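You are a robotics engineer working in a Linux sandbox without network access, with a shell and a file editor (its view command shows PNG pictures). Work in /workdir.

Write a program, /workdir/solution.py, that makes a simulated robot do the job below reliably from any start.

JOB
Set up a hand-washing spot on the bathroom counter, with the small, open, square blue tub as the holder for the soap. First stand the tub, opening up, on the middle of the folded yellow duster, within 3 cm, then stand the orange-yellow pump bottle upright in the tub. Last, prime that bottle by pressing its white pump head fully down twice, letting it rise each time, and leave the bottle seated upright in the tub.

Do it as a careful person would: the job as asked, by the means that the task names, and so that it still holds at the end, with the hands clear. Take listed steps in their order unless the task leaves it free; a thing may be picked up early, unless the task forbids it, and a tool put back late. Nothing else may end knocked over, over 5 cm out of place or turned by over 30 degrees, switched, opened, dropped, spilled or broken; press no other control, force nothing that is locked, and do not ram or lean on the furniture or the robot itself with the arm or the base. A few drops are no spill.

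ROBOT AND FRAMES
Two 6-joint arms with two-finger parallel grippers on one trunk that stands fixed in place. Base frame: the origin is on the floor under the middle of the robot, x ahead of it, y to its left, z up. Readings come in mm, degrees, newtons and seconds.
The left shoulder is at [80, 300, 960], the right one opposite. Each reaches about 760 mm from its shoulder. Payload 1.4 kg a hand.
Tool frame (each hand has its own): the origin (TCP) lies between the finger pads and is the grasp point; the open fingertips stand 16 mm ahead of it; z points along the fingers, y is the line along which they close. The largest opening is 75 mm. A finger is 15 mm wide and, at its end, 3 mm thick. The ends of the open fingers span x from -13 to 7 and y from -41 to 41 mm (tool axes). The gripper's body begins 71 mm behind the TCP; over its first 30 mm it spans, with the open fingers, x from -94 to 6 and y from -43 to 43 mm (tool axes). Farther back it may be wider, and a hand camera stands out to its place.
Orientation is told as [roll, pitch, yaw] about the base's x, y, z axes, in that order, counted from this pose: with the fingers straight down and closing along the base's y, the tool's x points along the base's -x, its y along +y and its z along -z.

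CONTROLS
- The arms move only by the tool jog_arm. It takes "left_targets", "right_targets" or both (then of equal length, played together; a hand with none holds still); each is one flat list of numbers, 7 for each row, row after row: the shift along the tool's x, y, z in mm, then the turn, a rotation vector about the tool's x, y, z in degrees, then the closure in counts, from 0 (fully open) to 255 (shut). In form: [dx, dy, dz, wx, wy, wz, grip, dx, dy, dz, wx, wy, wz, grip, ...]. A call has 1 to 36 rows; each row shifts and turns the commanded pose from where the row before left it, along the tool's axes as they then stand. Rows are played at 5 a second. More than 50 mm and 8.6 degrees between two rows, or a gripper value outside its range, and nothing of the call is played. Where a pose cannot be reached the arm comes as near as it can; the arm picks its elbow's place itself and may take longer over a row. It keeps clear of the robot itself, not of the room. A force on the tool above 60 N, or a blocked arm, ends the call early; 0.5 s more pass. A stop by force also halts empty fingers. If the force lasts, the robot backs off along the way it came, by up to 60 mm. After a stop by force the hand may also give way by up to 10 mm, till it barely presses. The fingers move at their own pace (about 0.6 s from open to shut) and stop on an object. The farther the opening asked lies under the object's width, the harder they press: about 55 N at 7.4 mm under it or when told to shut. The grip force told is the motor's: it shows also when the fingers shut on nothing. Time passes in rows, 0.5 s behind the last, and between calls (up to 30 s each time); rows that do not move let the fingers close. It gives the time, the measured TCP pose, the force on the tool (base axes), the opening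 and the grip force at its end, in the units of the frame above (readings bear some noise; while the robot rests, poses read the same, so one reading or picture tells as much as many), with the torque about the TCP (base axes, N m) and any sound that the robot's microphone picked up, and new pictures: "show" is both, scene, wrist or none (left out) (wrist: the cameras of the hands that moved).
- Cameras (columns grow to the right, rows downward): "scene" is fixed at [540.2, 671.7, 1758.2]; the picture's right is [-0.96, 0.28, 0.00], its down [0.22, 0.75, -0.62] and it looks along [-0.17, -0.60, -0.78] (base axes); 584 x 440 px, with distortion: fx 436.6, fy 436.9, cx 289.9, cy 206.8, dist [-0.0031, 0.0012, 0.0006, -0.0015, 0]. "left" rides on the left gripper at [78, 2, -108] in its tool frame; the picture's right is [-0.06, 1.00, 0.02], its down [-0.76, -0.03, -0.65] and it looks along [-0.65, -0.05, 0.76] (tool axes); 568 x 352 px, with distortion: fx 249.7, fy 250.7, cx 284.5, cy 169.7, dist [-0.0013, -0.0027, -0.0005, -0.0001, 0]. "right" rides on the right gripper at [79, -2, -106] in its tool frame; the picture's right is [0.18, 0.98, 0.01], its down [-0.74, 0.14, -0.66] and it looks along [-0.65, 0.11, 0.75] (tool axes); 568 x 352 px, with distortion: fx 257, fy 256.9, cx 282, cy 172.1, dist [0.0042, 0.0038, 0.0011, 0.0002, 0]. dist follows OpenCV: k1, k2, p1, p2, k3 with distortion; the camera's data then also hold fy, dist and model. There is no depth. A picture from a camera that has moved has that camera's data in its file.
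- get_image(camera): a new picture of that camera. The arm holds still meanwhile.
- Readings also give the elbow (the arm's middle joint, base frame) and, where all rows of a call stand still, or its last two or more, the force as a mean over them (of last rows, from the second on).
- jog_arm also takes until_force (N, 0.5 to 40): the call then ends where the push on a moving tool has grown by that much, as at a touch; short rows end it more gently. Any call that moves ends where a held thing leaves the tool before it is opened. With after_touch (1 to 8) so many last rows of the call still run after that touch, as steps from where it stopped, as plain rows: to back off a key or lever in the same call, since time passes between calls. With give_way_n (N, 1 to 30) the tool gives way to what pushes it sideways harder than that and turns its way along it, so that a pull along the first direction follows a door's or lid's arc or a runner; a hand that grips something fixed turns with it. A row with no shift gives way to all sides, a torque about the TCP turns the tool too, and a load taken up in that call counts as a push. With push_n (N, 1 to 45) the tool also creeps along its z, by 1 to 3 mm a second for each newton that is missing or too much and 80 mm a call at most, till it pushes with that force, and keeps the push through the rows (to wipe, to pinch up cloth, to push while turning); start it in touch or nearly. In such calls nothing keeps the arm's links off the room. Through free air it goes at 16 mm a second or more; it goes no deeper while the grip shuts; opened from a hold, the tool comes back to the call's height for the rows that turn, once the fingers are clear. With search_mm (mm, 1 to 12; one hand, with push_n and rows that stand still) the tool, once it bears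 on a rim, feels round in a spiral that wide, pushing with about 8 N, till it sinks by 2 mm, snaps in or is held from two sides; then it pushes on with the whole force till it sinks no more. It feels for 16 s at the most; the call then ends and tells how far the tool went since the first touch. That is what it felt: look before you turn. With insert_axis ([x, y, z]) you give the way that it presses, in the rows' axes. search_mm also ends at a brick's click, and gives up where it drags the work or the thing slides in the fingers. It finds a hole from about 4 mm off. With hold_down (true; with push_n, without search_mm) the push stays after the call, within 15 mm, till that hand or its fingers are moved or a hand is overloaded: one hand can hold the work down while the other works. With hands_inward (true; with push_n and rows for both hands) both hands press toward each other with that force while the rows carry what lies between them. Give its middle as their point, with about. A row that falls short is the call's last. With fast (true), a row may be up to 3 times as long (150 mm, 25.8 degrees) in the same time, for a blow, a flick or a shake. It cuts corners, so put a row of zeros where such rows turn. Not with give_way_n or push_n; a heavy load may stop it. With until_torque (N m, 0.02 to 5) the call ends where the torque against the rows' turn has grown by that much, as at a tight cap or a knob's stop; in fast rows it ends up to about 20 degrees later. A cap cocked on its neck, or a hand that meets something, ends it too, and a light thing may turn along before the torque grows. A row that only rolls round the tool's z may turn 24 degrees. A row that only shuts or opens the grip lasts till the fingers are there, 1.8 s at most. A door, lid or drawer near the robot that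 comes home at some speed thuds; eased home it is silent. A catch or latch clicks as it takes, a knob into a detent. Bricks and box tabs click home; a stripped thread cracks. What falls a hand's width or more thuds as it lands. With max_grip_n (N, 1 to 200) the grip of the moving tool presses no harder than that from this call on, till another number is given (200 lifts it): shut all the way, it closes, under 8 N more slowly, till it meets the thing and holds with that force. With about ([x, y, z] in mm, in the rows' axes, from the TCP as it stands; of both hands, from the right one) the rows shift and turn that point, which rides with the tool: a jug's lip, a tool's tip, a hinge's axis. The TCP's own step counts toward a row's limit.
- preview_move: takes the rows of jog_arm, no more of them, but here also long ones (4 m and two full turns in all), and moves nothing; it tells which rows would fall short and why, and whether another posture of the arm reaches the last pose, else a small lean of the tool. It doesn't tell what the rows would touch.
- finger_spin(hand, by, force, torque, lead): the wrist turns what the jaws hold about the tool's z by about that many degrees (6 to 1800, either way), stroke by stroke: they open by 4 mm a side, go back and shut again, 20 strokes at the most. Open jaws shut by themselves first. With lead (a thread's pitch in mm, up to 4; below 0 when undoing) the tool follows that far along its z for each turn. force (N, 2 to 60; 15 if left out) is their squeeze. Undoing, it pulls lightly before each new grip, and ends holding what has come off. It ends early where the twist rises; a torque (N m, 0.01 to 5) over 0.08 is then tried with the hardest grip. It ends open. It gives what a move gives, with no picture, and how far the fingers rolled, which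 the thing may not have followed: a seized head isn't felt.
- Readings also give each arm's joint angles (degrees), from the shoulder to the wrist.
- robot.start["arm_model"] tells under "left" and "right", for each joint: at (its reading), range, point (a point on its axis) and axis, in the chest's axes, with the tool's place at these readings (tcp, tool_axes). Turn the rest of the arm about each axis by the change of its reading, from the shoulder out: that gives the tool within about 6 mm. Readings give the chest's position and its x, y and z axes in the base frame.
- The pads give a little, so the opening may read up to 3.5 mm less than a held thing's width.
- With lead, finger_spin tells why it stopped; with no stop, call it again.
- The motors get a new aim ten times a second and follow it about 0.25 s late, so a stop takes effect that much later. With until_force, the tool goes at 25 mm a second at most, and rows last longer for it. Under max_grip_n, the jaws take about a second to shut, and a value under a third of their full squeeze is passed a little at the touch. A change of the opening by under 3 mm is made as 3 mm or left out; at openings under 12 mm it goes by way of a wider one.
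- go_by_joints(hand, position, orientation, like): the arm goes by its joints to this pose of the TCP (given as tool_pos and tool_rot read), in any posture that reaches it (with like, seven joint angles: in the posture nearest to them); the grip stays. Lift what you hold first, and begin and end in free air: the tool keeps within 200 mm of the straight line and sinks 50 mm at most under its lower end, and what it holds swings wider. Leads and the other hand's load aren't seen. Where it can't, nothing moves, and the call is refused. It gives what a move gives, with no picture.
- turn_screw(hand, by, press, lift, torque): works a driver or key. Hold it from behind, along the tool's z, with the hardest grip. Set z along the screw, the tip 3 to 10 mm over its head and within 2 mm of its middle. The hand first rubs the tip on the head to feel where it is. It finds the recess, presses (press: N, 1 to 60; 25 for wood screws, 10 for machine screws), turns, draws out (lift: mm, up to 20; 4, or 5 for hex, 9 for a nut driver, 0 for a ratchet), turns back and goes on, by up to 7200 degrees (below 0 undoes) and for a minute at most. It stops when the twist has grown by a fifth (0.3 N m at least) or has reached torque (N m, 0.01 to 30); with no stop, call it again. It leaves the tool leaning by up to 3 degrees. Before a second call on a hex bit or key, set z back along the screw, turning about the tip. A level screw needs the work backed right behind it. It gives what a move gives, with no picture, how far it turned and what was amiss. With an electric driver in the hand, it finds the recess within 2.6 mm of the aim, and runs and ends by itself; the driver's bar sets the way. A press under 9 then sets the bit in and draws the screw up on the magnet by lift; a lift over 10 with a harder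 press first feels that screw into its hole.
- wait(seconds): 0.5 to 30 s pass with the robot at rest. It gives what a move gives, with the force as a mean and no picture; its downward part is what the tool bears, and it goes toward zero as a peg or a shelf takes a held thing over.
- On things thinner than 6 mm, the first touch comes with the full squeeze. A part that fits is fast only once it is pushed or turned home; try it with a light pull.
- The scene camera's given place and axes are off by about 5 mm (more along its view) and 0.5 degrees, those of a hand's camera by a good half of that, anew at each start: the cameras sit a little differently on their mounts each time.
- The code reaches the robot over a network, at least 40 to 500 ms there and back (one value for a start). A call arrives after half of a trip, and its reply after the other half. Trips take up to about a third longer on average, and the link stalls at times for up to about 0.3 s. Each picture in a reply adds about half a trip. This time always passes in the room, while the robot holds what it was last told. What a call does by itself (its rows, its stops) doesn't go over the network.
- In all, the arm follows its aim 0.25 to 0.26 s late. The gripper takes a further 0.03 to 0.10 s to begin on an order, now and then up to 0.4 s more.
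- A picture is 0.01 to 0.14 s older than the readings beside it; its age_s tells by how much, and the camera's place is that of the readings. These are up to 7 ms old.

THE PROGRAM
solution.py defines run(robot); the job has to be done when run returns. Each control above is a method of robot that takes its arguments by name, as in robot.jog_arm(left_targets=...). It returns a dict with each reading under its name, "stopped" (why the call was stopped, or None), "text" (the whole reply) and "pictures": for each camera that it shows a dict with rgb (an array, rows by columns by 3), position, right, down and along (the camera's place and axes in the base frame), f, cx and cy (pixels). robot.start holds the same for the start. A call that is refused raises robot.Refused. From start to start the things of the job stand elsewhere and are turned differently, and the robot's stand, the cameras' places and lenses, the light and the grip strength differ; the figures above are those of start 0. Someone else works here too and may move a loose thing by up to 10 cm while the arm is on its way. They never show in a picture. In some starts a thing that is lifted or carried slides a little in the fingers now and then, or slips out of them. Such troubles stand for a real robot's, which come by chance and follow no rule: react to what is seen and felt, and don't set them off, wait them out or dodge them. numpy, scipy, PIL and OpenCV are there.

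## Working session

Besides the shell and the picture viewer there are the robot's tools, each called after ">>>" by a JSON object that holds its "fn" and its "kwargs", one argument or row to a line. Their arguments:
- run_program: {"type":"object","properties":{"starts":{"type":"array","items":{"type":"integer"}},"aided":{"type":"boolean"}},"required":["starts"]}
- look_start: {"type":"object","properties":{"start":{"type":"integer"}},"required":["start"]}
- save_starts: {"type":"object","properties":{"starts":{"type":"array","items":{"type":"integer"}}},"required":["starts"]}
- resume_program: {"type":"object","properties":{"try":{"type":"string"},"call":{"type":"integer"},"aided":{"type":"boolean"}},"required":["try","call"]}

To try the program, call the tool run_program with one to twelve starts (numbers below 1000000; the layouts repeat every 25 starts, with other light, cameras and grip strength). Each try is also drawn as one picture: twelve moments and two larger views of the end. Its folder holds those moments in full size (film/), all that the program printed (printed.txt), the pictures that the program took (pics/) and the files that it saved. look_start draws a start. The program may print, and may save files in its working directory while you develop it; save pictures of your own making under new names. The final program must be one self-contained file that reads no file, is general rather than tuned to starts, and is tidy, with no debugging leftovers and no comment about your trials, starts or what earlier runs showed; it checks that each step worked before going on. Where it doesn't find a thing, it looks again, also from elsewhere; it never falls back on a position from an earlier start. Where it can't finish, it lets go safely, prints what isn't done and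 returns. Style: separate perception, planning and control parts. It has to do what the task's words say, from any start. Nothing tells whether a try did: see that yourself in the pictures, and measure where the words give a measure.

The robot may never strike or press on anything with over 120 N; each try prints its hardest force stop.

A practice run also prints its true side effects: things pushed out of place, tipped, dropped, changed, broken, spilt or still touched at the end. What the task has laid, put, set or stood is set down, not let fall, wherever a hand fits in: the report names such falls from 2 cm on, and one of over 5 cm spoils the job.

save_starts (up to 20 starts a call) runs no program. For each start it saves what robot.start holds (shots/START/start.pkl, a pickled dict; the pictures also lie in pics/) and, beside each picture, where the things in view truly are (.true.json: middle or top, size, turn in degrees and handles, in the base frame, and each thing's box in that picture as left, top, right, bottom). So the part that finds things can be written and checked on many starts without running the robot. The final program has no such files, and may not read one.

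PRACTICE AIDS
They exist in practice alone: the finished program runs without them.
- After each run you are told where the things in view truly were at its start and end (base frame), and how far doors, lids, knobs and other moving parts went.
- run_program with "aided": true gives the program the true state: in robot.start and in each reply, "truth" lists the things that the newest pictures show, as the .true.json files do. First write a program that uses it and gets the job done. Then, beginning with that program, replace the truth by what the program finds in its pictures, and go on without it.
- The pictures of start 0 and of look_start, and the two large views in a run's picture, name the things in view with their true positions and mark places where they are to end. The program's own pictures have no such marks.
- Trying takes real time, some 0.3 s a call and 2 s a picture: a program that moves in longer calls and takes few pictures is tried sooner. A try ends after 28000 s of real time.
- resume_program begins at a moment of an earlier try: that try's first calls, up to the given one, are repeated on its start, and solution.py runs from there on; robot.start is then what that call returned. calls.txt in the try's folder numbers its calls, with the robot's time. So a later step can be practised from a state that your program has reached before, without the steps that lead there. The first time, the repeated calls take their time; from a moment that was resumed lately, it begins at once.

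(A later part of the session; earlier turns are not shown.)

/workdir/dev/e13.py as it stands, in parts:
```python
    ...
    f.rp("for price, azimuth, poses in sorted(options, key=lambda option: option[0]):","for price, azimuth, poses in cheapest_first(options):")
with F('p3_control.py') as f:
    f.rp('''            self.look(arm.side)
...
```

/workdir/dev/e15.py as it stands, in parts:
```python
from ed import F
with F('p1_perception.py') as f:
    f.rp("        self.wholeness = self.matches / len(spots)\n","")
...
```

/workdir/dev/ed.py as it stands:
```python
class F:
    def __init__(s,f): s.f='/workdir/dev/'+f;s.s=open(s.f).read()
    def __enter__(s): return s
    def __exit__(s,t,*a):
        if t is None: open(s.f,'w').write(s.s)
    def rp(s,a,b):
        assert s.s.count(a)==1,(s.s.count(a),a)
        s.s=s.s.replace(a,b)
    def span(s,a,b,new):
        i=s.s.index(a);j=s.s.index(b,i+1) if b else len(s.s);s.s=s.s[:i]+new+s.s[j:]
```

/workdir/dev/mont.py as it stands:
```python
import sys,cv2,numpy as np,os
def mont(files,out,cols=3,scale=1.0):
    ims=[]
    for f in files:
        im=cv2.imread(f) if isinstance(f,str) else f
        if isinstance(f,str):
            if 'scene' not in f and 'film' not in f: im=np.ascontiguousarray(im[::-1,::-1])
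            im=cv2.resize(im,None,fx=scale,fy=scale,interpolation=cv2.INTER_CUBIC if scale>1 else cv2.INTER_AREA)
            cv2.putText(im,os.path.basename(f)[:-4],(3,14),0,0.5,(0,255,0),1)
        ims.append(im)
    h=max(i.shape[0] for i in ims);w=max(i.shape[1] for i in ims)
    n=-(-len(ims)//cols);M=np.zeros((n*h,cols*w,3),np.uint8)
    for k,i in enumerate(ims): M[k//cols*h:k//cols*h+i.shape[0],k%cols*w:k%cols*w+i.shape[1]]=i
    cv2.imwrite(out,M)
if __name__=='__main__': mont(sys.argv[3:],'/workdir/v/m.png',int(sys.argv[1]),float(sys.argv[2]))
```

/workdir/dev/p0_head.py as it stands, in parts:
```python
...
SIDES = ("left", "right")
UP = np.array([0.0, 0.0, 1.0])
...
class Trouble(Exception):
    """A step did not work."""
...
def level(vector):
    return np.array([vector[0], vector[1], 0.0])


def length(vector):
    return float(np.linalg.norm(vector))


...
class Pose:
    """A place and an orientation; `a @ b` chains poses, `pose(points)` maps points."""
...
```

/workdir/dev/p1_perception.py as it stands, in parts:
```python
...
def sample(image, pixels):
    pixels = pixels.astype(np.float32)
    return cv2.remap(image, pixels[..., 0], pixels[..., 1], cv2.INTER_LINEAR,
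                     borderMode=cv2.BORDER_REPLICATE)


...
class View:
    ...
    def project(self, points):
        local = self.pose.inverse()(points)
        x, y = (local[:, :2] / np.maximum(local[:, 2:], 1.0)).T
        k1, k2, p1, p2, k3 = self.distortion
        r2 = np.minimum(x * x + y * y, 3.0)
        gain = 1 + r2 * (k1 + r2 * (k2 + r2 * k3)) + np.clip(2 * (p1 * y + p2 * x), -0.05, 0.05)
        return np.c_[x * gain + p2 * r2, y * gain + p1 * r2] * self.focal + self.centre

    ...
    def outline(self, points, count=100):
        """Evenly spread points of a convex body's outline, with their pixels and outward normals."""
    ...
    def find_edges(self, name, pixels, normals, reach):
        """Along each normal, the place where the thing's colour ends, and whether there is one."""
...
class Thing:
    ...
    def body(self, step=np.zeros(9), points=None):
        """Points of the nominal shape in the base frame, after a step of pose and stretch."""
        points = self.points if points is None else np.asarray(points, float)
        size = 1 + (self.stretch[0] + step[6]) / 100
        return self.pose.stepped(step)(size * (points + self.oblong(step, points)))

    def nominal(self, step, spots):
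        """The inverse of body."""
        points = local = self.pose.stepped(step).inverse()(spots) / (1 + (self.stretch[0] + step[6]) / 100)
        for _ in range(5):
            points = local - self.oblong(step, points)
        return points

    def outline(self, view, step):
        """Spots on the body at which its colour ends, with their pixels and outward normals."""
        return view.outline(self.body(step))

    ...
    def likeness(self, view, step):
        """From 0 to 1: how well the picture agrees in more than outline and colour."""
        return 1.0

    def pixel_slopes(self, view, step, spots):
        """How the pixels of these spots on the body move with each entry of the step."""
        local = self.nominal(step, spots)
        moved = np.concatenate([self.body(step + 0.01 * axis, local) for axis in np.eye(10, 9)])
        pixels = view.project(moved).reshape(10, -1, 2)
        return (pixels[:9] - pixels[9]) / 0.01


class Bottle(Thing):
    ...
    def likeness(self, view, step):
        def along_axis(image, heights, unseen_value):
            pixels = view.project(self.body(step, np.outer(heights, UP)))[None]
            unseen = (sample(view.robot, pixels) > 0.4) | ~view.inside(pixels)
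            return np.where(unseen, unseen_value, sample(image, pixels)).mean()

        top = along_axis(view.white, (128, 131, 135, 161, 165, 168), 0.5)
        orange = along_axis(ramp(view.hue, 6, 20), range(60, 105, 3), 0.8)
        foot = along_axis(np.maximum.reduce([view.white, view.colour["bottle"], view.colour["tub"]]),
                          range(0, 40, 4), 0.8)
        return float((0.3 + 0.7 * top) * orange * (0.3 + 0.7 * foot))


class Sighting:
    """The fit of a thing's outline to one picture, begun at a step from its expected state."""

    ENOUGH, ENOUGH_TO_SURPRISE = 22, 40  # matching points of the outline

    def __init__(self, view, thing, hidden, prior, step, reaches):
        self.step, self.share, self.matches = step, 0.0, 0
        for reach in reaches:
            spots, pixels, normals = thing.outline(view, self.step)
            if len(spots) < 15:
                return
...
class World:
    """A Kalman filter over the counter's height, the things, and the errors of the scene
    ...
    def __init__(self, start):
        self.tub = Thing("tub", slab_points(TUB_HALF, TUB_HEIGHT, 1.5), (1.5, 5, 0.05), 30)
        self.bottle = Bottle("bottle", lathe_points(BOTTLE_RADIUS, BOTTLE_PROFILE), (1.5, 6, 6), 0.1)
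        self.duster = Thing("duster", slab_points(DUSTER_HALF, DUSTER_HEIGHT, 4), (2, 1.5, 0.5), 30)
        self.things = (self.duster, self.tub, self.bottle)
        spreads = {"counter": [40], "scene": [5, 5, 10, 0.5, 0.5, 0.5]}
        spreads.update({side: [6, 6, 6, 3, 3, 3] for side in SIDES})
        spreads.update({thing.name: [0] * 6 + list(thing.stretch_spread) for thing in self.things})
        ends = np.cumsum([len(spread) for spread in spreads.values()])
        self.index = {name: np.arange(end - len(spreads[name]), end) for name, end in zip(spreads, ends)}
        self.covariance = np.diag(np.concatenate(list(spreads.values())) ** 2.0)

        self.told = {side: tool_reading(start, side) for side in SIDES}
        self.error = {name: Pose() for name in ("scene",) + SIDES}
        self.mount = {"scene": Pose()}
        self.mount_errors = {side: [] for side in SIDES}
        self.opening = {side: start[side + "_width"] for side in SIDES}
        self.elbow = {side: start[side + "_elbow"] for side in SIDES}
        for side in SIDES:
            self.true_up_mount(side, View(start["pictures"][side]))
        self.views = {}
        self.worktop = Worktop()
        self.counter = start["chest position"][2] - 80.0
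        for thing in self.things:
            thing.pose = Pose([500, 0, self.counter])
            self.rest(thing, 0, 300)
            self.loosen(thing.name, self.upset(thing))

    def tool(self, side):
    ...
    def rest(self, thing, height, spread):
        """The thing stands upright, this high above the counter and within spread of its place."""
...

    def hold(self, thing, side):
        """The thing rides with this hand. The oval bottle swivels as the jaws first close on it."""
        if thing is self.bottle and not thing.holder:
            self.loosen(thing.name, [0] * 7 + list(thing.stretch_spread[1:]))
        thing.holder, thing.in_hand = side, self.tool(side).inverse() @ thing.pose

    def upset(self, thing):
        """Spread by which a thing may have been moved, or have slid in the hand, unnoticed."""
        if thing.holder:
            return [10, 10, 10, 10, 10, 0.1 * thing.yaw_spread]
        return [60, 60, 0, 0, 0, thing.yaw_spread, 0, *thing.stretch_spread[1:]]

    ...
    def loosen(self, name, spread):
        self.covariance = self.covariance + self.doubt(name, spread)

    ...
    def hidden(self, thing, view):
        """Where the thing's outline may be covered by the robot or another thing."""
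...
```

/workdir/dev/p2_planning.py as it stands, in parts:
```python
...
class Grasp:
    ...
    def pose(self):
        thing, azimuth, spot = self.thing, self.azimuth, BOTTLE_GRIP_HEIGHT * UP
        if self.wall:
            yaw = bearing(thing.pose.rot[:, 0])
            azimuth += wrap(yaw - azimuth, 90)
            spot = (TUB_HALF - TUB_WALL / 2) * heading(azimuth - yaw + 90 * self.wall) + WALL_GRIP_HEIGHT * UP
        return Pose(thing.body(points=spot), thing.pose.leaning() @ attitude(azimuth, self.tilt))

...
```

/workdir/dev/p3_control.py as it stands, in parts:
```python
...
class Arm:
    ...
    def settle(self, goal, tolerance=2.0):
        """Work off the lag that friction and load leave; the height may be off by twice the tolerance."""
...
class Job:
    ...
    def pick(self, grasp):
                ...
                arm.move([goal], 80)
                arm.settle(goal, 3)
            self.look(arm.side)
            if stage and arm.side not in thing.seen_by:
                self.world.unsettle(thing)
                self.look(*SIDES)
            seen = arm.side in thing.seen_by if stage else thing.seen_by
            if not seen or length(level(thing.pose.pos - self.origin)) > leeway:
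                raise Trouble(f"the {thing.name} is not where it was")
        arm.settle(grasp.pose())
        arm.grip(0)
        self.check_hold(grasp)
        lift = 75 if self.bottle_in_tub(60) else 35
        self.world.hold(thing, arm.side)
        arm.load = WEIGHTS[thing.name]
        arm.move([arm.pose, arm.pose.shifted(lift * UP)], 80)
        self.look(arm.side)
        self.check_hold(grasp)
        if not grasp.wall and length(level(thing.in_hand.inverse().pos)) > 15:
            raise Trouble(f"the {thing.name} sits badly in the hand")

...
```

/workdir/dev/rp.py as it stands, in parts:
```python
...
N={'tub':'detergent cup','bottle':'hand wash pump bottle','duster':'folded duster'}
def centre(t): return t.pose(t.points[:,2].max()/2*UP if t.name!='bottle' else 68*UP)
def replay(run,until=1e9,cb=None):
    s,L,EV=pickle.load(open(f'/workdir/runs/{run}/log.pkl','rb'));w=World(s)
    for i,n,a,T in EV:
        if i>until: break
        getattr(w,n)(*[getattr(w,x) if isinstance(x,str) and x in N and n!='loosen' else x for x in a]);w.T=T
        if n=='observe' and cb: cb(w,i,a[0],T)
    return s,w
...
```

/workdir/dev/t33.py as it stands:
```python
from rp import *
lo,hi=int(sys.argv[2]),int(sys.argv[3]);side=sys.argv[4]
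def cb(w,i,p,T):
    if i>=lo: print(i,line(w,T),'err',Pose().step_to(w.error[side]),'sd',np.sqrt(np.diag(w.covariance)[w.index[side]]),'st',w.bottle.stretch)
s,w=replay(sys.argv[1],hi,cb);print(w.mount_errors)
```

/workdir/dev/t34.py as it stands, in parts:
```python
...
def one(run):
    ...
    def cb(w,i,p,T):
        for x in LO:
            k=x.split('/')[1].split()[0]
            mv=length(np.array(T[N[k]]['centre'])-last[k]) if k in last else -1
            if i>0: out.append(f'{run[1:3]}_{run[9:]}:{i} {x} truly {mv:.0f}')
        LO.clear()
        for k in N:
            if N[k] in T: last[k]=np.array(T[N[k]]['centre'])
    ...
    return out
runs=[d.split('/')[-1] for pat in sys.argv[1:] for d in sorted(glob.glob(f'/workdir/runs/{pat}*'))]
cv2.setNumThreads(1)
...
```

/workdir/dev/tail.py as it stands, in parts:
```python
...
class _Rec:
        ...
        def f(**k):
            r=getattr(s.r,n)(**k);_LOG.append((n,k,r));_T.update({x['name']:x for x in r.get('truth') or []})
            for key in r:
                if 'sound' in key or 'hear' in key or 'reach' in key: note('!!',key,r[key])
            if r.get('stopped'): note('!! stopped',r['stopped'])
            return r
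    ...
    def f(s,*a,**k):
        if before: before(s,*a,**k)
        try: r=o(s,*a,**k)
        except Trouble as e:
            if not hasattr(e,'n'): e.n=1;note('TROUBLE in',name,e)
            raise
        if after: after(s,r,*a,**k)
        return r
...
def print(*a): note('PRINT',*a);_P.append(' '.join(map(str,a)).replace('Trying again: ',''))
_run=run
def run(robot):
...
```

>>> {"fn": "resume_program", "kwargs": {
  "try": "017_start38",
  "call": 92,
  "aided": true
}}

```text
start 38: the program ran to its end; ended at 497 s after 320 calls; force stops 0; side effects: hand wash pump bottle tipped; rinse cup was pushed out of place; picture: runs/022_start38/film.png
truly, at the start (base frame, mm): detergent cup middle [473.0, -136.0, 911.0], turned -170.0 degrees; folded duster middle [499.0, 179.0, 893.0]; hand wash pump bottle middle [491.0, 33.0, 952.0], turned -134.0 degrees; washer cup top [473.0, -136.0, 888.0], turned -170.0 degrees; hand wash pump bottle pump middle [487.0, 37.0, 1047.0], slid to -0.0 (shut 0.0, open 12.0); spectacles middle [648.0, 271.0, 904.0], turned -82.0 degrees; rinsing cup middle [595.0, -89.0, 921.0], turned 61.0 degrees; dental retainer middle [663.0, 427.0, 888.0], turned 1.0 degrees; ultrasonic cleaner start button middle [712.0, 237.0, 931.0], slid to -0.0 (shut 0.0, open 3.0); silver bangle middle [691.0, 135.0, 888.0], turned 1.0 degrees; counter top right drawer middle [620.0, -519.0, 715.0], slid to 0.0 (shut 0.0, open 391.0); counter left door middle [425.0, 258.0, 471.0], turned to 0.0 degrees (shut 0.0, open 105.0); tablet middle [629.0, 5.0, 890.0], turned -124.0 degrees; tablet middle [647.0, 24.0, 890.0], turned -16.0 degrees; pill dish middle [644.0, 12.0, 889.0], turned -16.0 degrees; toothbrush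 middle [642.0, 591.0, 892.0], turned -91.0 degrees
truly, at the end (base frame, mm): detergent cup middle [475.0, 193.0, 925.0], turned -152.0 degrees; folded duster middle [499.0, 179.0, 892.0]; hand wash pump bottle middle [481.0, 213.0, 961.0], turned -73.0 degrees; washer cup top [474.0, 192.0, 902.0], turned -152.0 degrees; hand wash pump bottle pump middle [498.0, 291.0, 1014.0], slid to -0.0 (shut 0.0, open 12.0); rinsing cup middle [492.0, -111.0, 921.0], turned -6.0 degrees; spectacles middle [648.0, 271.0, 904.0], turned -82.0 degrees
truly, parts that move: hand wash pump bottle pump slides from 0 (shut) to 12 (open) mm: -0 at the start, -0 to -0 on the way, -0 at the end; ultrasonic cleaner start button slides from 0 (shut) to 3 (open) mm: -0 at the start, -0 to -0 on the way, -0 at the end; counter top right drawer slides from 0 (shut) to 391 (open) mm: 0 at the start, 0 to 0 on the way, 0 at the end; counter left door turns from 0 (shut) to 105 (open) degrees: 0 at the start, 0 to 0 on the way, 0 at the end; facial steamer switch slides from 0 (shut) to 12 (open) mm: 0 at the start, 0 to 0 on the way, 0 at the end; hair dryer switch slides from 0 (shut) to 18 (open) mm: 0 at the start, 0 to 0 on the way, 0 at the end; ultrasonic cleaner lid turns from 0 (shut) to 98 (open) degrees: -0 at the start, -0 to -0 on the way, -0 at the end; ultraviolet steriliser start button slides from 0 (shut) to 3 (open) mm: -0 at the start, -0 to -0 on the way, -0 at the end
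the bottle is not to be seen x2 / the left hand is held back x3 / the bottle is caught above its place x1 / the left hand is held back x5 / the bottle is not where it was x1 / the left hand is held back x1 / the tub is not where it was x1 / Not done: stand the tub on the duster; stand the bottle in the tub; press the pump twice x1
```

```bash
cd /workdir/dev; grep -v "park\|recover\|PRINT" ../runs/022_start38/notes.txt | cut -c1-185 | head -90
```

```text
[0]   see z880 | d     [500   0 890] l0.0 | t     [500   0 908] l0.0 | b     [500   0 948] l0.0
[1]   move l [ 250.6  398.  1032.2] lag [ 5.6 -1.9 -2.8] f [3.3 1.1 2.5] w 74.9  t 116.9
[2] !! right hand out of reach, approached as far as the arm can row 4 (row 4: joint 4 at its end (1 is at the shoulder); short by 6.0 mm and 0.0 degrees)
[2]   move r [ 235.2 -398.5 1091.6] lag [0. 0. 0.] f [ 0.  -1.2 -0.8] w 74.9  t 118.4
[3]   move r [ 244.4 -401.3 1035.3] lag [-0.6 -1.4  0.3] f [ 2.  -0.9  2.5] w 74.9  t 120.2
[6]   see z876 | d lr  [518 188 885] l0.0 e[19  9 -8] L | t r   [567 244 903] l0.0 e[ 62  58 -24] L3 | b     [500   0 944] l0.0 e[ -13 -206  -24] L49
[7]   move l [ 289.3  300.1 1084.7] lag [-0.8  0.2 -5.3] f [-2.7  1.8 -3.8] w 74.9  t 124.7
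[9]   loosen tub
[9]   see z882 | d ls  [508 182 892] l0.0 e[ 9  3 -1] L | t s   [521 201 910] l0.0 e[ 16  15 -17] L3 | b     [500   0 950] l0.0 e[ -13 -206  -18] L49
[10]   move l [ 296.2  162.1 1067.6] lag [-3.8  2.2 -2.4] f [-1.4  2.2 -2.2] w 74.9  t 129.0
[12]   see z883 | d ls  [505 181 892] l0.0 e[ 6  2 -1] L | t s   [518 200 910] l0.0 e[ 13  14 -17] L3 | b     [500   0 951] l0.0 e[ -13 -206  -17] L49
[13]   move l [ 244.8  402.  1028.1] lag [-0.2  2.1 -6.8] f [ 0.6 -0.2 -0.2] w 74.9  t 132.7
[14]   move r [ 289.  -302.3 1089.4] lag [-1.  -2.3 -0.6] f [-1.3 -1.6 -3.6] w 74.9  t 135.2
[16]   see z883 | d s   [505 180 893] l0.0 e[6 1 0] L | t s   [518 200 911] l0.0 e[ 13  14 -16] L3 | b     [500   0 951] l0.0 e[ -13 -206  -17] L49
[17]   move r [ 299.4 -164.  1070.5] lag [-0.5 -4.1  0.4] f [-1.8 -1.6 -0.5] w 74.9  t 139.4
[19]   see z882 | d rs  [506 180 891] l0.0 e[ 7  1 -2] L | t s   [519 200 909] l0.0 e[ 14  14 -18] L3 | b     [500   0 950] l0.0 e[ -13 -206  -18] L49
[20]   move r [ 248.8 -404.2 1036.2] lag [ 3.9 -4.4  1.1] f [1.3 0.3 1.5] w 74.9  t 143.4
[23]   see z881 | d lrs [505 180 891] l0.1 e[ 6  1 -2] L | t s   [518 200 909] l0.0 e[ 13  14 -18] L3 | b     [500   0 949] l0.0 e[ -13 -206  -19] L49
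[24]   move l [ 289.9  299.  1085.6] lag [-0.1 -0.9 -4.4] f [-1.5  0.3 -3.5] w 74.9  t 147.6
[26]   see z880 | d ls  [509 181 889] l0.1 e[10  2 -4] L | t s   [522 201 907] l0.0 e[ 17  15 -20] L3 | b     [500   0 948] l0.0 e[ -13 -206  -20] L49
[27]   move l [ 297.3  161.7 1066.3] lag [-2.6  1.9 -3.7] f [-2.1  2.9 -3.9] w 74.9  t 151.8
[29]   see z880 | d ls  [507 181 890] l0.1 e[ 8  2 -3] L | t s   [520 201 908] l0.1 e[ 15  15 -19] L3 | b     [500   0 948] l0.0 e[ -13 -206  -20] L49
[30]   move l [ 247.9  398.7 1031.4] lag [ 2.8 -1.1 -3.6] f [ 1.3 -2.2 -1.3] w 74.9  t 155.5
[31]   move r [ 290.6 -302.  1088.8] lag [ 0.6 -2.1 -1.1] f [-1.6 -0.3 -2.4] w 74.9  t 158.2
[33]   see z880 | d s   [507 181 890] l0.1 e[ 8  2 -3] L | t s   [520 201 908] l0.1 e[ 15  15 -19] L3 | b     [500   0 948] l0.0 e[ -13 -206  -20] L49
[34]   move r [ 299.3 -165.1 1069. ] lag [-0.6 -5.2 -1.1] f [-2.  -1.9 -2.3] w 74.9  t 162.5
[36]   see z880 | d rs  [507 180 890] l0.1 e[ 8  1 -3] L | t s   [521 201 908] l0.1 e[ 16  15 -19] L3 | b     [500   0 948] l0.0 e[ -13 -206  -20] L49
[37]   move r [ 245.7 -402.  1033.3] lag [ 0.8 -2.2 -1.7] f [-0.6  2.7 -1.8] w 74.9  t 166.5
[40]   see z880 | d lrs [507 181 890] l0.1 e[ 8  2 -3] L | t s   [520 201 908] l0.1 e[ 15  15 -19] L3 | b     [500   0 948] l0.0 e[ -13 -206  -20] L49
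[41]   move l [ 289.6  300.5 1086.3] lag [-0.3  0.6 -3.7] f [-1.6  1.6 -3.3] w 74.9  t 170.7
[43]   see z879 | d ls  [510 181 889] l0.1 e[11  2 -4] L | t s   [523 201 906] l0.1 e[ 18  15 -21] L3 | b     [500   0 947] l0.0 e[ -13 -206  -21] L49
[44]   move l [ 297.2  162.5 1067.7] lag [-2.7  2.7 -2.2] f [-0.8 -0.7  0.4] w 74.9  t 174.9
[46]   see z879 | d ls  [508 181 889] l0.1 e[ 9  2 -4] L | t s   [521 201 907] l0.1 e[ 16  15 -20] L3 | b     [500   0 947] l0.0 e[ -13 -206  -21] L49
[47]   move l [ 246.2  399.6 1033. ] lag [ 1.2 -0.3 -2. ] f [-0.4 -2.3 -1.2] w 74.9  t 178.5
[48]   move r [ 292.  -301.9 1089.5] lag [ 2.  -2.  -0.4] f [-2.4 -1.  -3.1] w 74.9  t 181.3
[50]   see z879 | d s   [508 181 889] l0.1 e[ 9  2 -4] L | t s   [522 202 907] l0.1 e[ 17  16 -20] L3 | b r   [ 559 -106  947] l0.0 e[  46 -312  -21] L49
[51]   move r [ 247.  -403.  1039.1] lag [ 2.  -3.2  4. ] f [2.8 0.  3.3] w 74.9  t 184.9
[51] transfer tub left -15 25 1 None -15
[51] pick
[52]   move l [466.5 262.9 987.3] lag [-0.5 -3.7 -4.2] f [-5.3  1.  -2.9] w 74.9  t 188.0
[54]   see z881 | d ls  [507 182 891] l0.1 e[ 8  3 -2] L | t s   [520 202 909] l0.1 e[ 15  16 -18] L3 | b s   [ 583 -100  949] l0.0 e[  70 -306  -19] L49
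[55]   grip l [472.2 262.6 993.6] lag [-0.5 -3.5 -3.8] f [-2.1  0.  -0.1] w 34.3 34.3 t 190.2
[56]   move l [517.4 249.9 970.2] lag [-3.9 -1.4  3.9] f [ 0.7 -0.3  1. ] w 34.3  t 192.3
[57]   settle l [519.9 250.8 966.1] lag [-5.2 -2.2  3.5] f [-3.9  1.8 -0.1] w 34.3  t 193.3
[59]   loosen tub
[59]   see z881 | d ls  [507 182 891] l0.1 e[ 8  3 -2] L | t s   [527 201 909] l0.1 e[ 15  16 -20] L9 | b s   [584 -99 949] l0.0 e[  42 -296  -17] L53
[62]   loosen left
[62]   see z883 | d rs  [506 182 892] l0.1 e[ 7  3 -1] L | t lrs [523 195 919] l8.8 e[ 11  10 -10] L9 | b rs  [583 -98 951] l0.0 e[  41 -295  -15] L53
[63]   move l [545.6 246.5 943.6] lag [ 4.4  5.8 19. ] f [-6.5  2.5  2.7] w 34.1  t 197.4
[65] TROUBLE in settle the left hand is held back
[66]   move l [ 493.2  264.6 1012.4] lag [ 1.3 -5.7 -7.9] f [ 8.8 -0.7  3.2] w 34.3  t 203.6
[67]   move l [ 247.8  400.7 1033.6] lag [ 2.7  0.9 -1.4] f [2.1 0.3 1.6] w 74.9  t 206.7
[70]   see z883 | d lrs [506 181 892] l0.1 e[7 3 0] L | t rs  [521 192 918] l7.9 e[11 10 -8] L3 | b rs  [584 -99 951] l0.0 e[  49 -292  -13] L53
[70] transfer bottle left -37 69 0 None -13
[70] pick
[70]   route [[243.0, 389.0, 1066.0], [492.0, -29.0, 994.0]]
[71]   move l [487.6 -30.3 992.5] lag [-4.5 -0.9 -0.9] f [-4.4  4.   0.2] w 74.9  t 212.8
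[73]   see z884 | d s   [507 181 893] l0.1 e[8 3 1] L | t     [522 191 920] l7.9 e[12  9 -6] L3 | b ls  [586 -99 952] l0.0 e[  51 -292  -12] L53
[74]   move l [531.8 -66.  980.2] lag [-5.2 -5.1  4. ] f [-4.   2.1  1. ] w 74.9  t 216.0
[75]   settle l [536.5 -61.4 976.2] lag [-5.7 -5.5  3.9] f [-4.5  3.4  0.1] w 74.9  t 217.1
[77]   see z884 | d s   [507 181 893] l0.1 e[8 3 1] L | t     [523 191 920] l7.9 e[13  9 -6] L3 | b ls  [587 -98 952] l0.0 e[  52 -291  -12] L53
[78]   move l [ 582.2 -103.6  975.1] lag [-4.7 -5.7  6.6] f [ 1.7 -2.1  0.9] w 74.9  t 220.3
[79]   settle l [585.8 -99.6 971.3] lag [-5.7 -7.   9.2] f [0.2 0.4 0.5] w 74.9  t 221.4
[81]   see z884 | d s   [507 181 893] l0.1 e[8 3 1] L | t     [523 191 920] l8.0 e[13  9 -6] L3 | b l   [587 -98 952] l0.0 e[  52 -291  -12] L53
[82]   settle l [586.8 -98.3 965.8] lag [-5.4 -7.   6.8] f [ 2.4 -2.5  1.3] w 74.9  t 223.2
[83]   grip l [587.3 -97.8 965.3] lag [-4.9 -6.5  6.3] f [-1.9  2.3 -0.3] w 57.6 57.6 t 225.1
[84]   move l [ 590.9 -106.4 1017.5] lag [ -2.3  -4.3 -20.3] f [-5.7  5.3 -3.5] w 57.6  t 227.4
[86]   see z881 | d s   [508 181 890] l0.1 e[ 9  3 -2] L | t     [524 191 917] l8.1 e[14  9 -9] L3 | b s   [ 601 -105 1006] l4.2 e[  66 -298   42] L53
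[86] put
[86]   route [[516.0, 191.0, 1078.0], [516.0, 191.0, 1048.0]]
[87]   move l [ 525.5  179.5 1089.6] lag [  2.4 -10.1  12.3] f [-0.6 -2.2  4.3] w 57.6  t 232.3
[90]   loosen bottle
[90]   see z880 | d rs  [508 181 890] l0.1 e[ 8  3 -2] L | t rs  [523 190 916] l8.2 e[ 12   6 -10] L5 | b ls  [ 510  176 1068] l19.7 e[-26 -20 104] L55
[91]   move l [ 541.   172.8 1081.6] lag [ -1.7 -11.2   9.9] f [-7.9  3.1 -2.5] w 57.6  t 235.3
[94]   loosen tub
[94]   see z880 | d rs  [508 181 890] l0.1 e[ 8  3 -2] L | t s   [525 192 916] l8.2 e[ 12   7 -12] L8 | b l   [ 523  178 1070] l8.2 e[-14 -24 105] L58
[95] TROUBLE in settle the left hand is held back
[96]   grip l [ 550.3  180.4 1059.8] lag [ 11.6 -16.6  33.3] f [-1.3 -1.6  4. ] w 57.6 57.6 t 239.7
[97]   move l [ 554.1  175.1 1084.8] lag [ -3.5  -3.7 -18.7] f [-0.8 -0.9 -2.7] w 57.6  t 242.4
[100]   loosen tub
[100]   see z880 | d rs  [508 181 889] l0.1 e[ 9  2 -3] L | t s   [506 203 916] l8.0 e[10  5 -9] L2 | b l   [ 536  180 1073] l8.0 e[ 24 -33 111] L56
[100] put
[101]   move l [ 567.2 -112.8 1021.2] lag [-3.6 -1.5  3.6] f [-0.7  1.8  0.4] w 57.6  t 247.7
[104]   see z880 | d rs  [507 181 889] l0.1 e[ 8  2 -3] L | t rs  [506 204 916] l8.1 e[10  6 -9] L2 | b ls  [ 558  -93 1013] l5.1 e[  46 -306   51] L56
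[105] TROUBLE in settle the left hand is held back
[106]   grip l [ 564.1 -106.8  981.8] lag [-3.3 -3.2  8.5] f [0.2 1.1 1.3] w 57.6 57.6 t 252.0
[107]   move l [ 567.8 -113.2 1014.5] lag [ -3.2  -0.7 -15.7] f [-2.4  2.7 -3.2] w 57.6  t 254.3
[110]   see z880 | d rs  [507 181 889] l0.1 e[ 8  2 -3] L | t r   [505 205 916] l8.2 e[ 9  7 -9] L2 | b ls  [ 555 -100 1003] l3.9 e[  43 -313   41] L56
[110] put
[113]   settle l [ 564.4 -101.1  979.2] lag [-6.4 -4.7  4.8] f [-2.4  3.   0.3] w 57.6  t 260.0
```

```bash
cd /workdir/dev; cat > t35.py <<'E'
from rp import *
import glob
from multiprocessing import Pool
oi=Sighting.__init__
def one(run):
    out=[]
    def cb(w,i,p,T):
        b=w.bottle
        for sd in SIDES:
            if sd in p and 'scene' in p and len(p)==2 and not b.holder and sd in b.seen_by and length(level(b.pose.pos-w.tub.pose.pos))>50:
                tool=w.tool(sd);d=length(level(tool.pos-b.pose.pos))
                if d<135 and tool.rot[2,2]>-0.5:
                    v=w.views[sd]
                    def al(img,h): return sample(img,v.project(b.body(points=np.outer(h,UP)))[None]).mean()
                    out.append((f'{run[1:3]}_{run[9:]}:{i}',round(d),length(centre(b)-T[N['bottle']]['centre'])<40,round(float(al(v.colour['bottle'],range(88,116,3))),2),round(float(al(v.hue,range(50,76,3))),1),round(b.likeness(v,np.zeros(9)),2)))
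    replay(run,84 if run=='017_start38' else 1e9,cb=cb)
    return out
runs=[d.split('/')[-1] for pat in sys.argv[1:] for d in sorted(glob.glob(f'/workdir/runs/{pat}*'))]
cv2.setNumThreads(1)
with Pool(2) as p: R=sum(p.map(one,runs,1),[])
for lo,hi in((90,135),(35,90),(0,35)):
    S=[r for r in R if lo<=r[1]<hi]
    print(lo,hi,len(S),'true lowest',[(r[0],r[3],r[4]) for r in sorted((r for r in S if r[2]),key=lambda r:r[3])[:5]],'\n   false',[(r[0],r[3],r[4],r[5]) for r in S if not r[2]])
E
OMP_NUM_THREADS=1 python t35.py 016 017 018 020 022
```

```text
multiprocessing.pool.RemoteTraceback: 
"""
Traceback (most recent call last):
  File "/workdir/dev/t35.py", line 16, in one
    replay(run,84 if run=='017_start38' else 1e9,cb=cb)
    ~~~~~~^^^^^^^^^^^^^^^^^^^^^^^^^^^^^^^^^^^^^^^^^^^^^
  File "/workdir/dev/rp.py", line 8, in replay
    s,L,EV=pickle.load(open(f'/workdir/runs/{run}/log.pkl','rb'));w=World(s)
                                                                    ~~~~~^^^
  File "<string>", line 518, in __init__
KeyError: 'left'
"""

The above exception was the direct cause of the following exception:

Traceback (most recent call last):
  File "/workdir/dev/t35.py", line 20, in <module>
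    with Pool(2) as p: R=sum(p.map(one,runs,1),[])
                             ~~~~~^^^^^^^^^^^^
KeyError: 'left'
```

```bash
cd /workdir/dev; python - <<'E'
from ed import F
with F('rp.py') as f:
    f.rp("'rb'));w=World(s)\n","""'rb'))
    o=World.true_up_mount
    if len(s.get('pictures') or {})<3:
        s['pictures']={c:EV[0][2][0]['scene'] for c in SIDES};World.true_up_mount=lambda *a:0
    w=World(s);World.true_up_mount=o
""")
with F('tail.py') as f:
    f.rp("    try: _run(_Rec(robot))","    robot=_Rec(robot)\n    try: _run(robot)")
E
OMP_NUM_THREADS=1 python t35.py 016 017 018 020 022
```

```text
90 135 48 true lowest [('17_39:82', 0.59, 29.4), ('20_64:82', 0.64, 33.9), ('20_75:107', 0.72, 27.8), ('20_77:134', 0.75, 23.6), ('16_31:98', 0.76, 25.0)] 
   false [('22_38:73', 0.28, 14.4, 0.31), ('22_38:184', 0.43, 16.2, 0.2), ('22_38:233', 0.54, 17.3, 0.24), ('22_38:249', 0.56, 15.6, 0.16)]
35 90 43 true lowest [('17_39:86', 0.58, 47.1), ('20_75:110', 0.68, 34.3), ('20_64:86', 0.69, 47.7), ('20_77:138', 0.7, 30.8), ('18_55:51', 0.86, 19.5)] 
   false [('22_38:77', 0.76, 17.8, 0.26), ('22_38:177', 0.51, 17.2, 0.34), ('22_38:188', 0.8, 17.7, 0.21), ('22_38:237', 0.6, 18.9, 0.24), ('22_38:254', 0.64, 18.9, 0.22)]
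0 35 44 true lowest [('17_39:89', 0.45, 52.9), ('20_77:141', 0.54, 29.9), ('20_64:90', 0.57, 43.4), ('20_75:113', 0.79, 34.3), ('17_50:94', 0.8, 34.1)] 
   false [('22_38:81', 1.0, 16.4, 0.33), ('22_38:192', 0.96, 18.8, 0.39), ('22_38:241', 0.87, 18.8, 0.38), ('22_38:258', 0.97, 18.6, 0.33)]
```

```bash
cd /workdir/dev; python - <<'E'
from ed import F
with F('t35.py') as f:
    f.rp("round(float(al(v.colour['bottle'],range(88,116,3))),2)","round(float(Sighting(v,b,w.hidden(b,v),np.diag([1,1,1,1,1,1,1,1,1.]),np.zeros(9),(5,3,3)).share),2)")
E
OMP_NUM_THREADS=1 python t35.py 016 017 018 020 022; python rp.py 022_start38:50r,73l,77l 020_start64:82l,86lL
```

```text
90 135 48 true lowest [('18_55:47', 0.55, -17.1), ('20_75:107', 0.68, 27.8), ('20_77:87', 0.72, 20.9), ('20_77:109', 0.72, 21.9), ('20_77:134', 0.72, 23.6)] 
   false [('22_38:73', 0.53, 14.4, 0.31), ('22_38:184', 0.59, 16.2, 0.2), ('22_38:233', 0.61, 17.3, 0.24), ('22_38:249', 0.56, 15.6, 0.16)]
35 90 43 true lowest [('20_77:138', 0.69, 30.8), ('20_77:113', 0.7, 22.6), ('20_64:86', 0.73, 47.7), ('20_75:110', 0.75, 34.3), ('20_77:91', 0.76, 21.7)] 
   false [('22_38:77', 0.59, 17.8, 0.26), ('22_38:177', 0.58, 17.2, 0.34), ('22_38:188', 0.64, 17.7, 0.21), ('22_38:237', 0.63, 18.9, 0.24), ('22_38:254', 0.58, 18.9, 0.22)]
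0 35 44 true lowest [('18_56:56', 0.53, 28.5), ('16_35:152', 0.57, 20.6), ('20_64:90', 0.62, 43.4), ('18_63:57', 0.63, 28.2), ('20_77:95', 0.63, 20.9)] 
   false [('22_38:81', 0.48, 16.4, 0.33), ('22_38:192', 0.54, 18.8, 0.39), ('22_38:241', 0.62, 18.8, 0.38), ('22_38:258', 0.58, 18.6, 0.33)]
022_start38 50 z873 | d s   l0 e[  8   1 -10] | t s   l0 e[ 15  14 -26] | b s   l0 e[  89 -297  -27]
022_start38 73 z874 | d s   l0 e[ 7  0 -9] | t     l8 e[  9   3 -16] | b ls  l0 e[  65 -286  -22]
022_start38 77 z873 | d s   l0 e[  8   0 -10] | t     l8 e[ 10   3 -16] | b ls  l0 e[  66 -286  -23]
020_start64 82 z871 | d s   l0 e[ 0 -3 -6] | t s   l1 e[ 0 -1 -4] | b ls  l0 e[ 0 -2 -6]
020_start64 86 z871 | d s   l0 e[ 0 -3 -5] | t s   l1 e[ 0 -1 -4] | b ls  l0 e[ 0 -2 -6]
```

View /workdir/v/m.png

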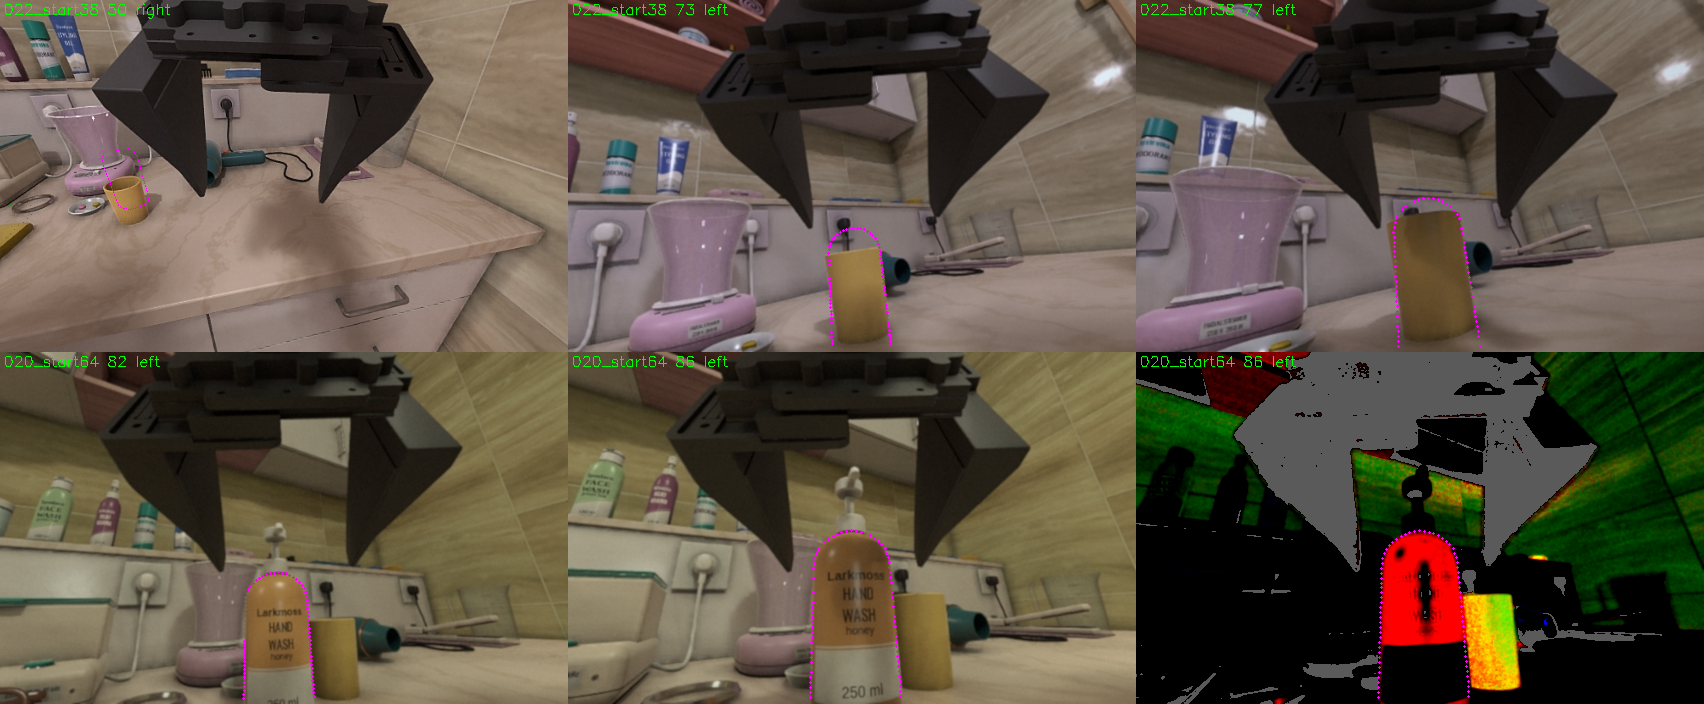

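```bash
cd /workdir/dev; python - <<'E'
from ed import F
with F('p1_perception.py') as f:
    f.rp('''    def pixel_slopes(self''','''    def recognised(self, view):
        """Whether a close view bears out that this is the thing, and not a look-alike."""
        return True

    def pixel_slopes(self''')
    f.rp('''(0.3 + 0.7 * foot))
''','''(0.3 + 0.7 * foot))

    def shoulder_share(self, view):
        step = np.zeros(9)
        spots, pixels, normals = self.outline(view, step)
        edges, good = view.find_edges(self.name, pixels, normals, 8)
        shoulder = self.nominal(step, spots)[:, 2] > 102
        return (good & (np.linalg.norm(edges - pixels, axis=1) < 3) & shoulder).sum() / max(1, shoulder.sum())
''')
with F('t35.py') as f:
    f.span("round(float(Sighting(",",round(float(al(v.hue","round(float(b.shoulder_share(v)),2)")
E
OMP_NUM_THREADS=1 python t35.py 016 017 018 020 022
```

```text
90 135 48 true lowest [('18_55:47', 0.35, -17.1), ('18_57:50', 0.68, 28.9), ('18_63:51', 0.84, 26.7), ('17_37:108', 0.85, 25.6), ('20_76:94', 0.89, 18.9)] 
   false [('22_38:73', 0.0, 14.4, 0.31), ('22_38:184', 0.11, 16.2, 0.2), ('22_38:233', 0.17, 17.3, 0.24), ('22_38:249', 0.17, 15.6, 0.16)]
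35 90 43 true lowest [('17_38:61', 0.79, 28.7), ('18_53:98', 0.8, 22.3), ('17_37:111', 0.84, 26.0), ('17_32:52', 0.86, 28.6), ('16_29:44', 0.89, 20.6)] 
   false [('22_38:77', 0.22, 17.8, 0.26), ('22_38:177', 0.05, 17.2, 0.34), ('22_38:188', 0.33, 17.7, 0.21), ('22_38:237', 0.22, 18.9, 0.24), ('22_38:254', 0.22, 18.9, 0.22)]
0 35 44 true lowest [('18_63:57', 0.29, 28.2), ('16_35:152', 0.48, 20.6), ('17_33:59', 0.59, 26.4), ('17_37:115', 0.61, 25.7), ('17_32:55', 0.73, 28.2)] 
   false [('22_38:81', 0.25, 16.4, 0.33), ('22_38:192', 0.27, 18.8, 0.39), ('22_38:241', 0.14, 18.8, 0.38), ('22_38:258', 0.3, 18.6, 0.33)]
```

```bash
cd /workdir/dev; python - <<'E'
from ed import F
with F('p1_perception.py') as f:
    f.span('    def shoulder_share(','\n\nclass Sighting','''    def recognised(self, view):
        """A cup has the same sides and nearly the same colour, but lacks the domed shoulder."""
        spots, pixels, normals = self.outline(view, np.zeros(9))
        edges, good = view.find_edges(self.name, pixels, normals, 8)
        shoulder = self.nominal(np.zeros(9), spots)[:, 2] > 102
        return (shoulder & good & (np.linalg.norm(edges - pixels, axis=1) < 3)).sum() > 0.5 * shoulder.sum()
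''')
    f.rp('''        for thing in self.things:
            thing.pose = Pose([500, 0, self.counter])
            self.rest(thing, 0, 300)
            self.loosen(thing.name, self.upset(thing))
''','''        for thing in self.things:
            self.forget(thing)
''')
    f.rp('''    def hold(self, thing, side):''','''    def forget(self, thing):
        """The thing may stand anywhere on the counter."""
        thing.found, thing.pose = False, Pose([500, 0, self.counter])
        self.rest(thing, 0, 300)
        self.loosen(thing.name, self.upset(thing))

    def hold(self, thing, side):''')
with F('p3_control.py') as f:
    f.rp('''                raise Trouble(f"the {thing.name} is not where it was")
        arm.settle(grasp.pose())''','''                raise Trouble(f"the {thing.name} is not where it was")
            if stage == 1 and not thing.recognised(self.world.views[arm.side]):
                self.world.forget(thing)
                raise Trouble(f"that is not the {thing.name}")
        arm.settle(grasp.pose())''')
E
python t33.py 018_start55 40 60 left | cut -c1-170; python rp.py 018_start55:47lL,51lL
```

```text
40 z873 | d ls  l0 e[ 0  7 -6] | t ls  l1 e[-1  4 -3] | b ls  l0 e[-1  5 -5] err [ 7.1  3.8  8.   2.1  2.8 -0.9] sd [5.5 5.2 5.5 0.4 0.5 0.3] st [ 0.2 -2.   6.6]
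44 z873 | d lrs l0 e[-1  8 -5] | t lrs l1 e[-2  5 -3] | b lrs l0 e[-2  6 -5] err [-0.3  1.6  0.2  2.5 -0.9 -2.9] sd [5.7 5.7 5.9 0.5 0.6 0.4] st [ 0.3 -2.   6.8]
47 z874 | d s   l0 e[-2  8 -4] | t s   l1 e[-3  6 -2] | b ls  l0 e[-4  6 -4] err [ 9.6  8.2 -0.3  1.7 -0.2 -2.1] sd [6.3 5.4 6.3 1.4 1.5 1.1] st [ 0.3 -2.   6.6]
51 z876 | d s   l0 e[-3  8 -3] | t s   l1 e[-4  6  0] | b ls  l0 e[-5  5 -2] err [23.8  9.  -1.8  1.6 -0.9 -0.9] sd [5.6 4.7 5.  1.4 1.4 0.8] st [ 0.2 -2.2  7.1]
54 z876 | d s   l0 e[-3  8 -3] | t s   l1 e[-4  7  0] | b ls  l0 e[-4  5 -3] err [18.9  9.1 -2.   1.5  0.6 -0.5] sd [5.5 4.4 4.7 1.4 1.2 0.8] st [ 0.1 -2.5  7.2]
60 z876 | d s   l0 e[-3  8 -3] | t s   l1 e[-5  7  0] | b ls  l1 e[-3  5  0] err [18.5  9.6 -2.2  1.4  0.4 -0.4] sd [5.9 4.5 4.4 1.5 1.1 0.8] st [ 0.1 -8.2  5.6]
{'left': [array([ 9.2, -1.1, -5.6]), array([5.3, 0.9, 1. ]), array([5. , 1. , 1.3]), array([5.4, 1.2, 0.8])], 'right': [array([ 3.9, -5. , -3. ]), array([ 3.6, -4.9, -3.2
018_start55 47 z874 | d s   l0 e[-2  8 -4] | t s   l1 e[-3  6 -2] | b ls  l0 e[-4  6 -4]
018_start55 51 z876 | d s   l0 e[-3  8 -3] | t s   l1 e[-4  6  0] | b ls  l0 e[-5  5 -2]
```

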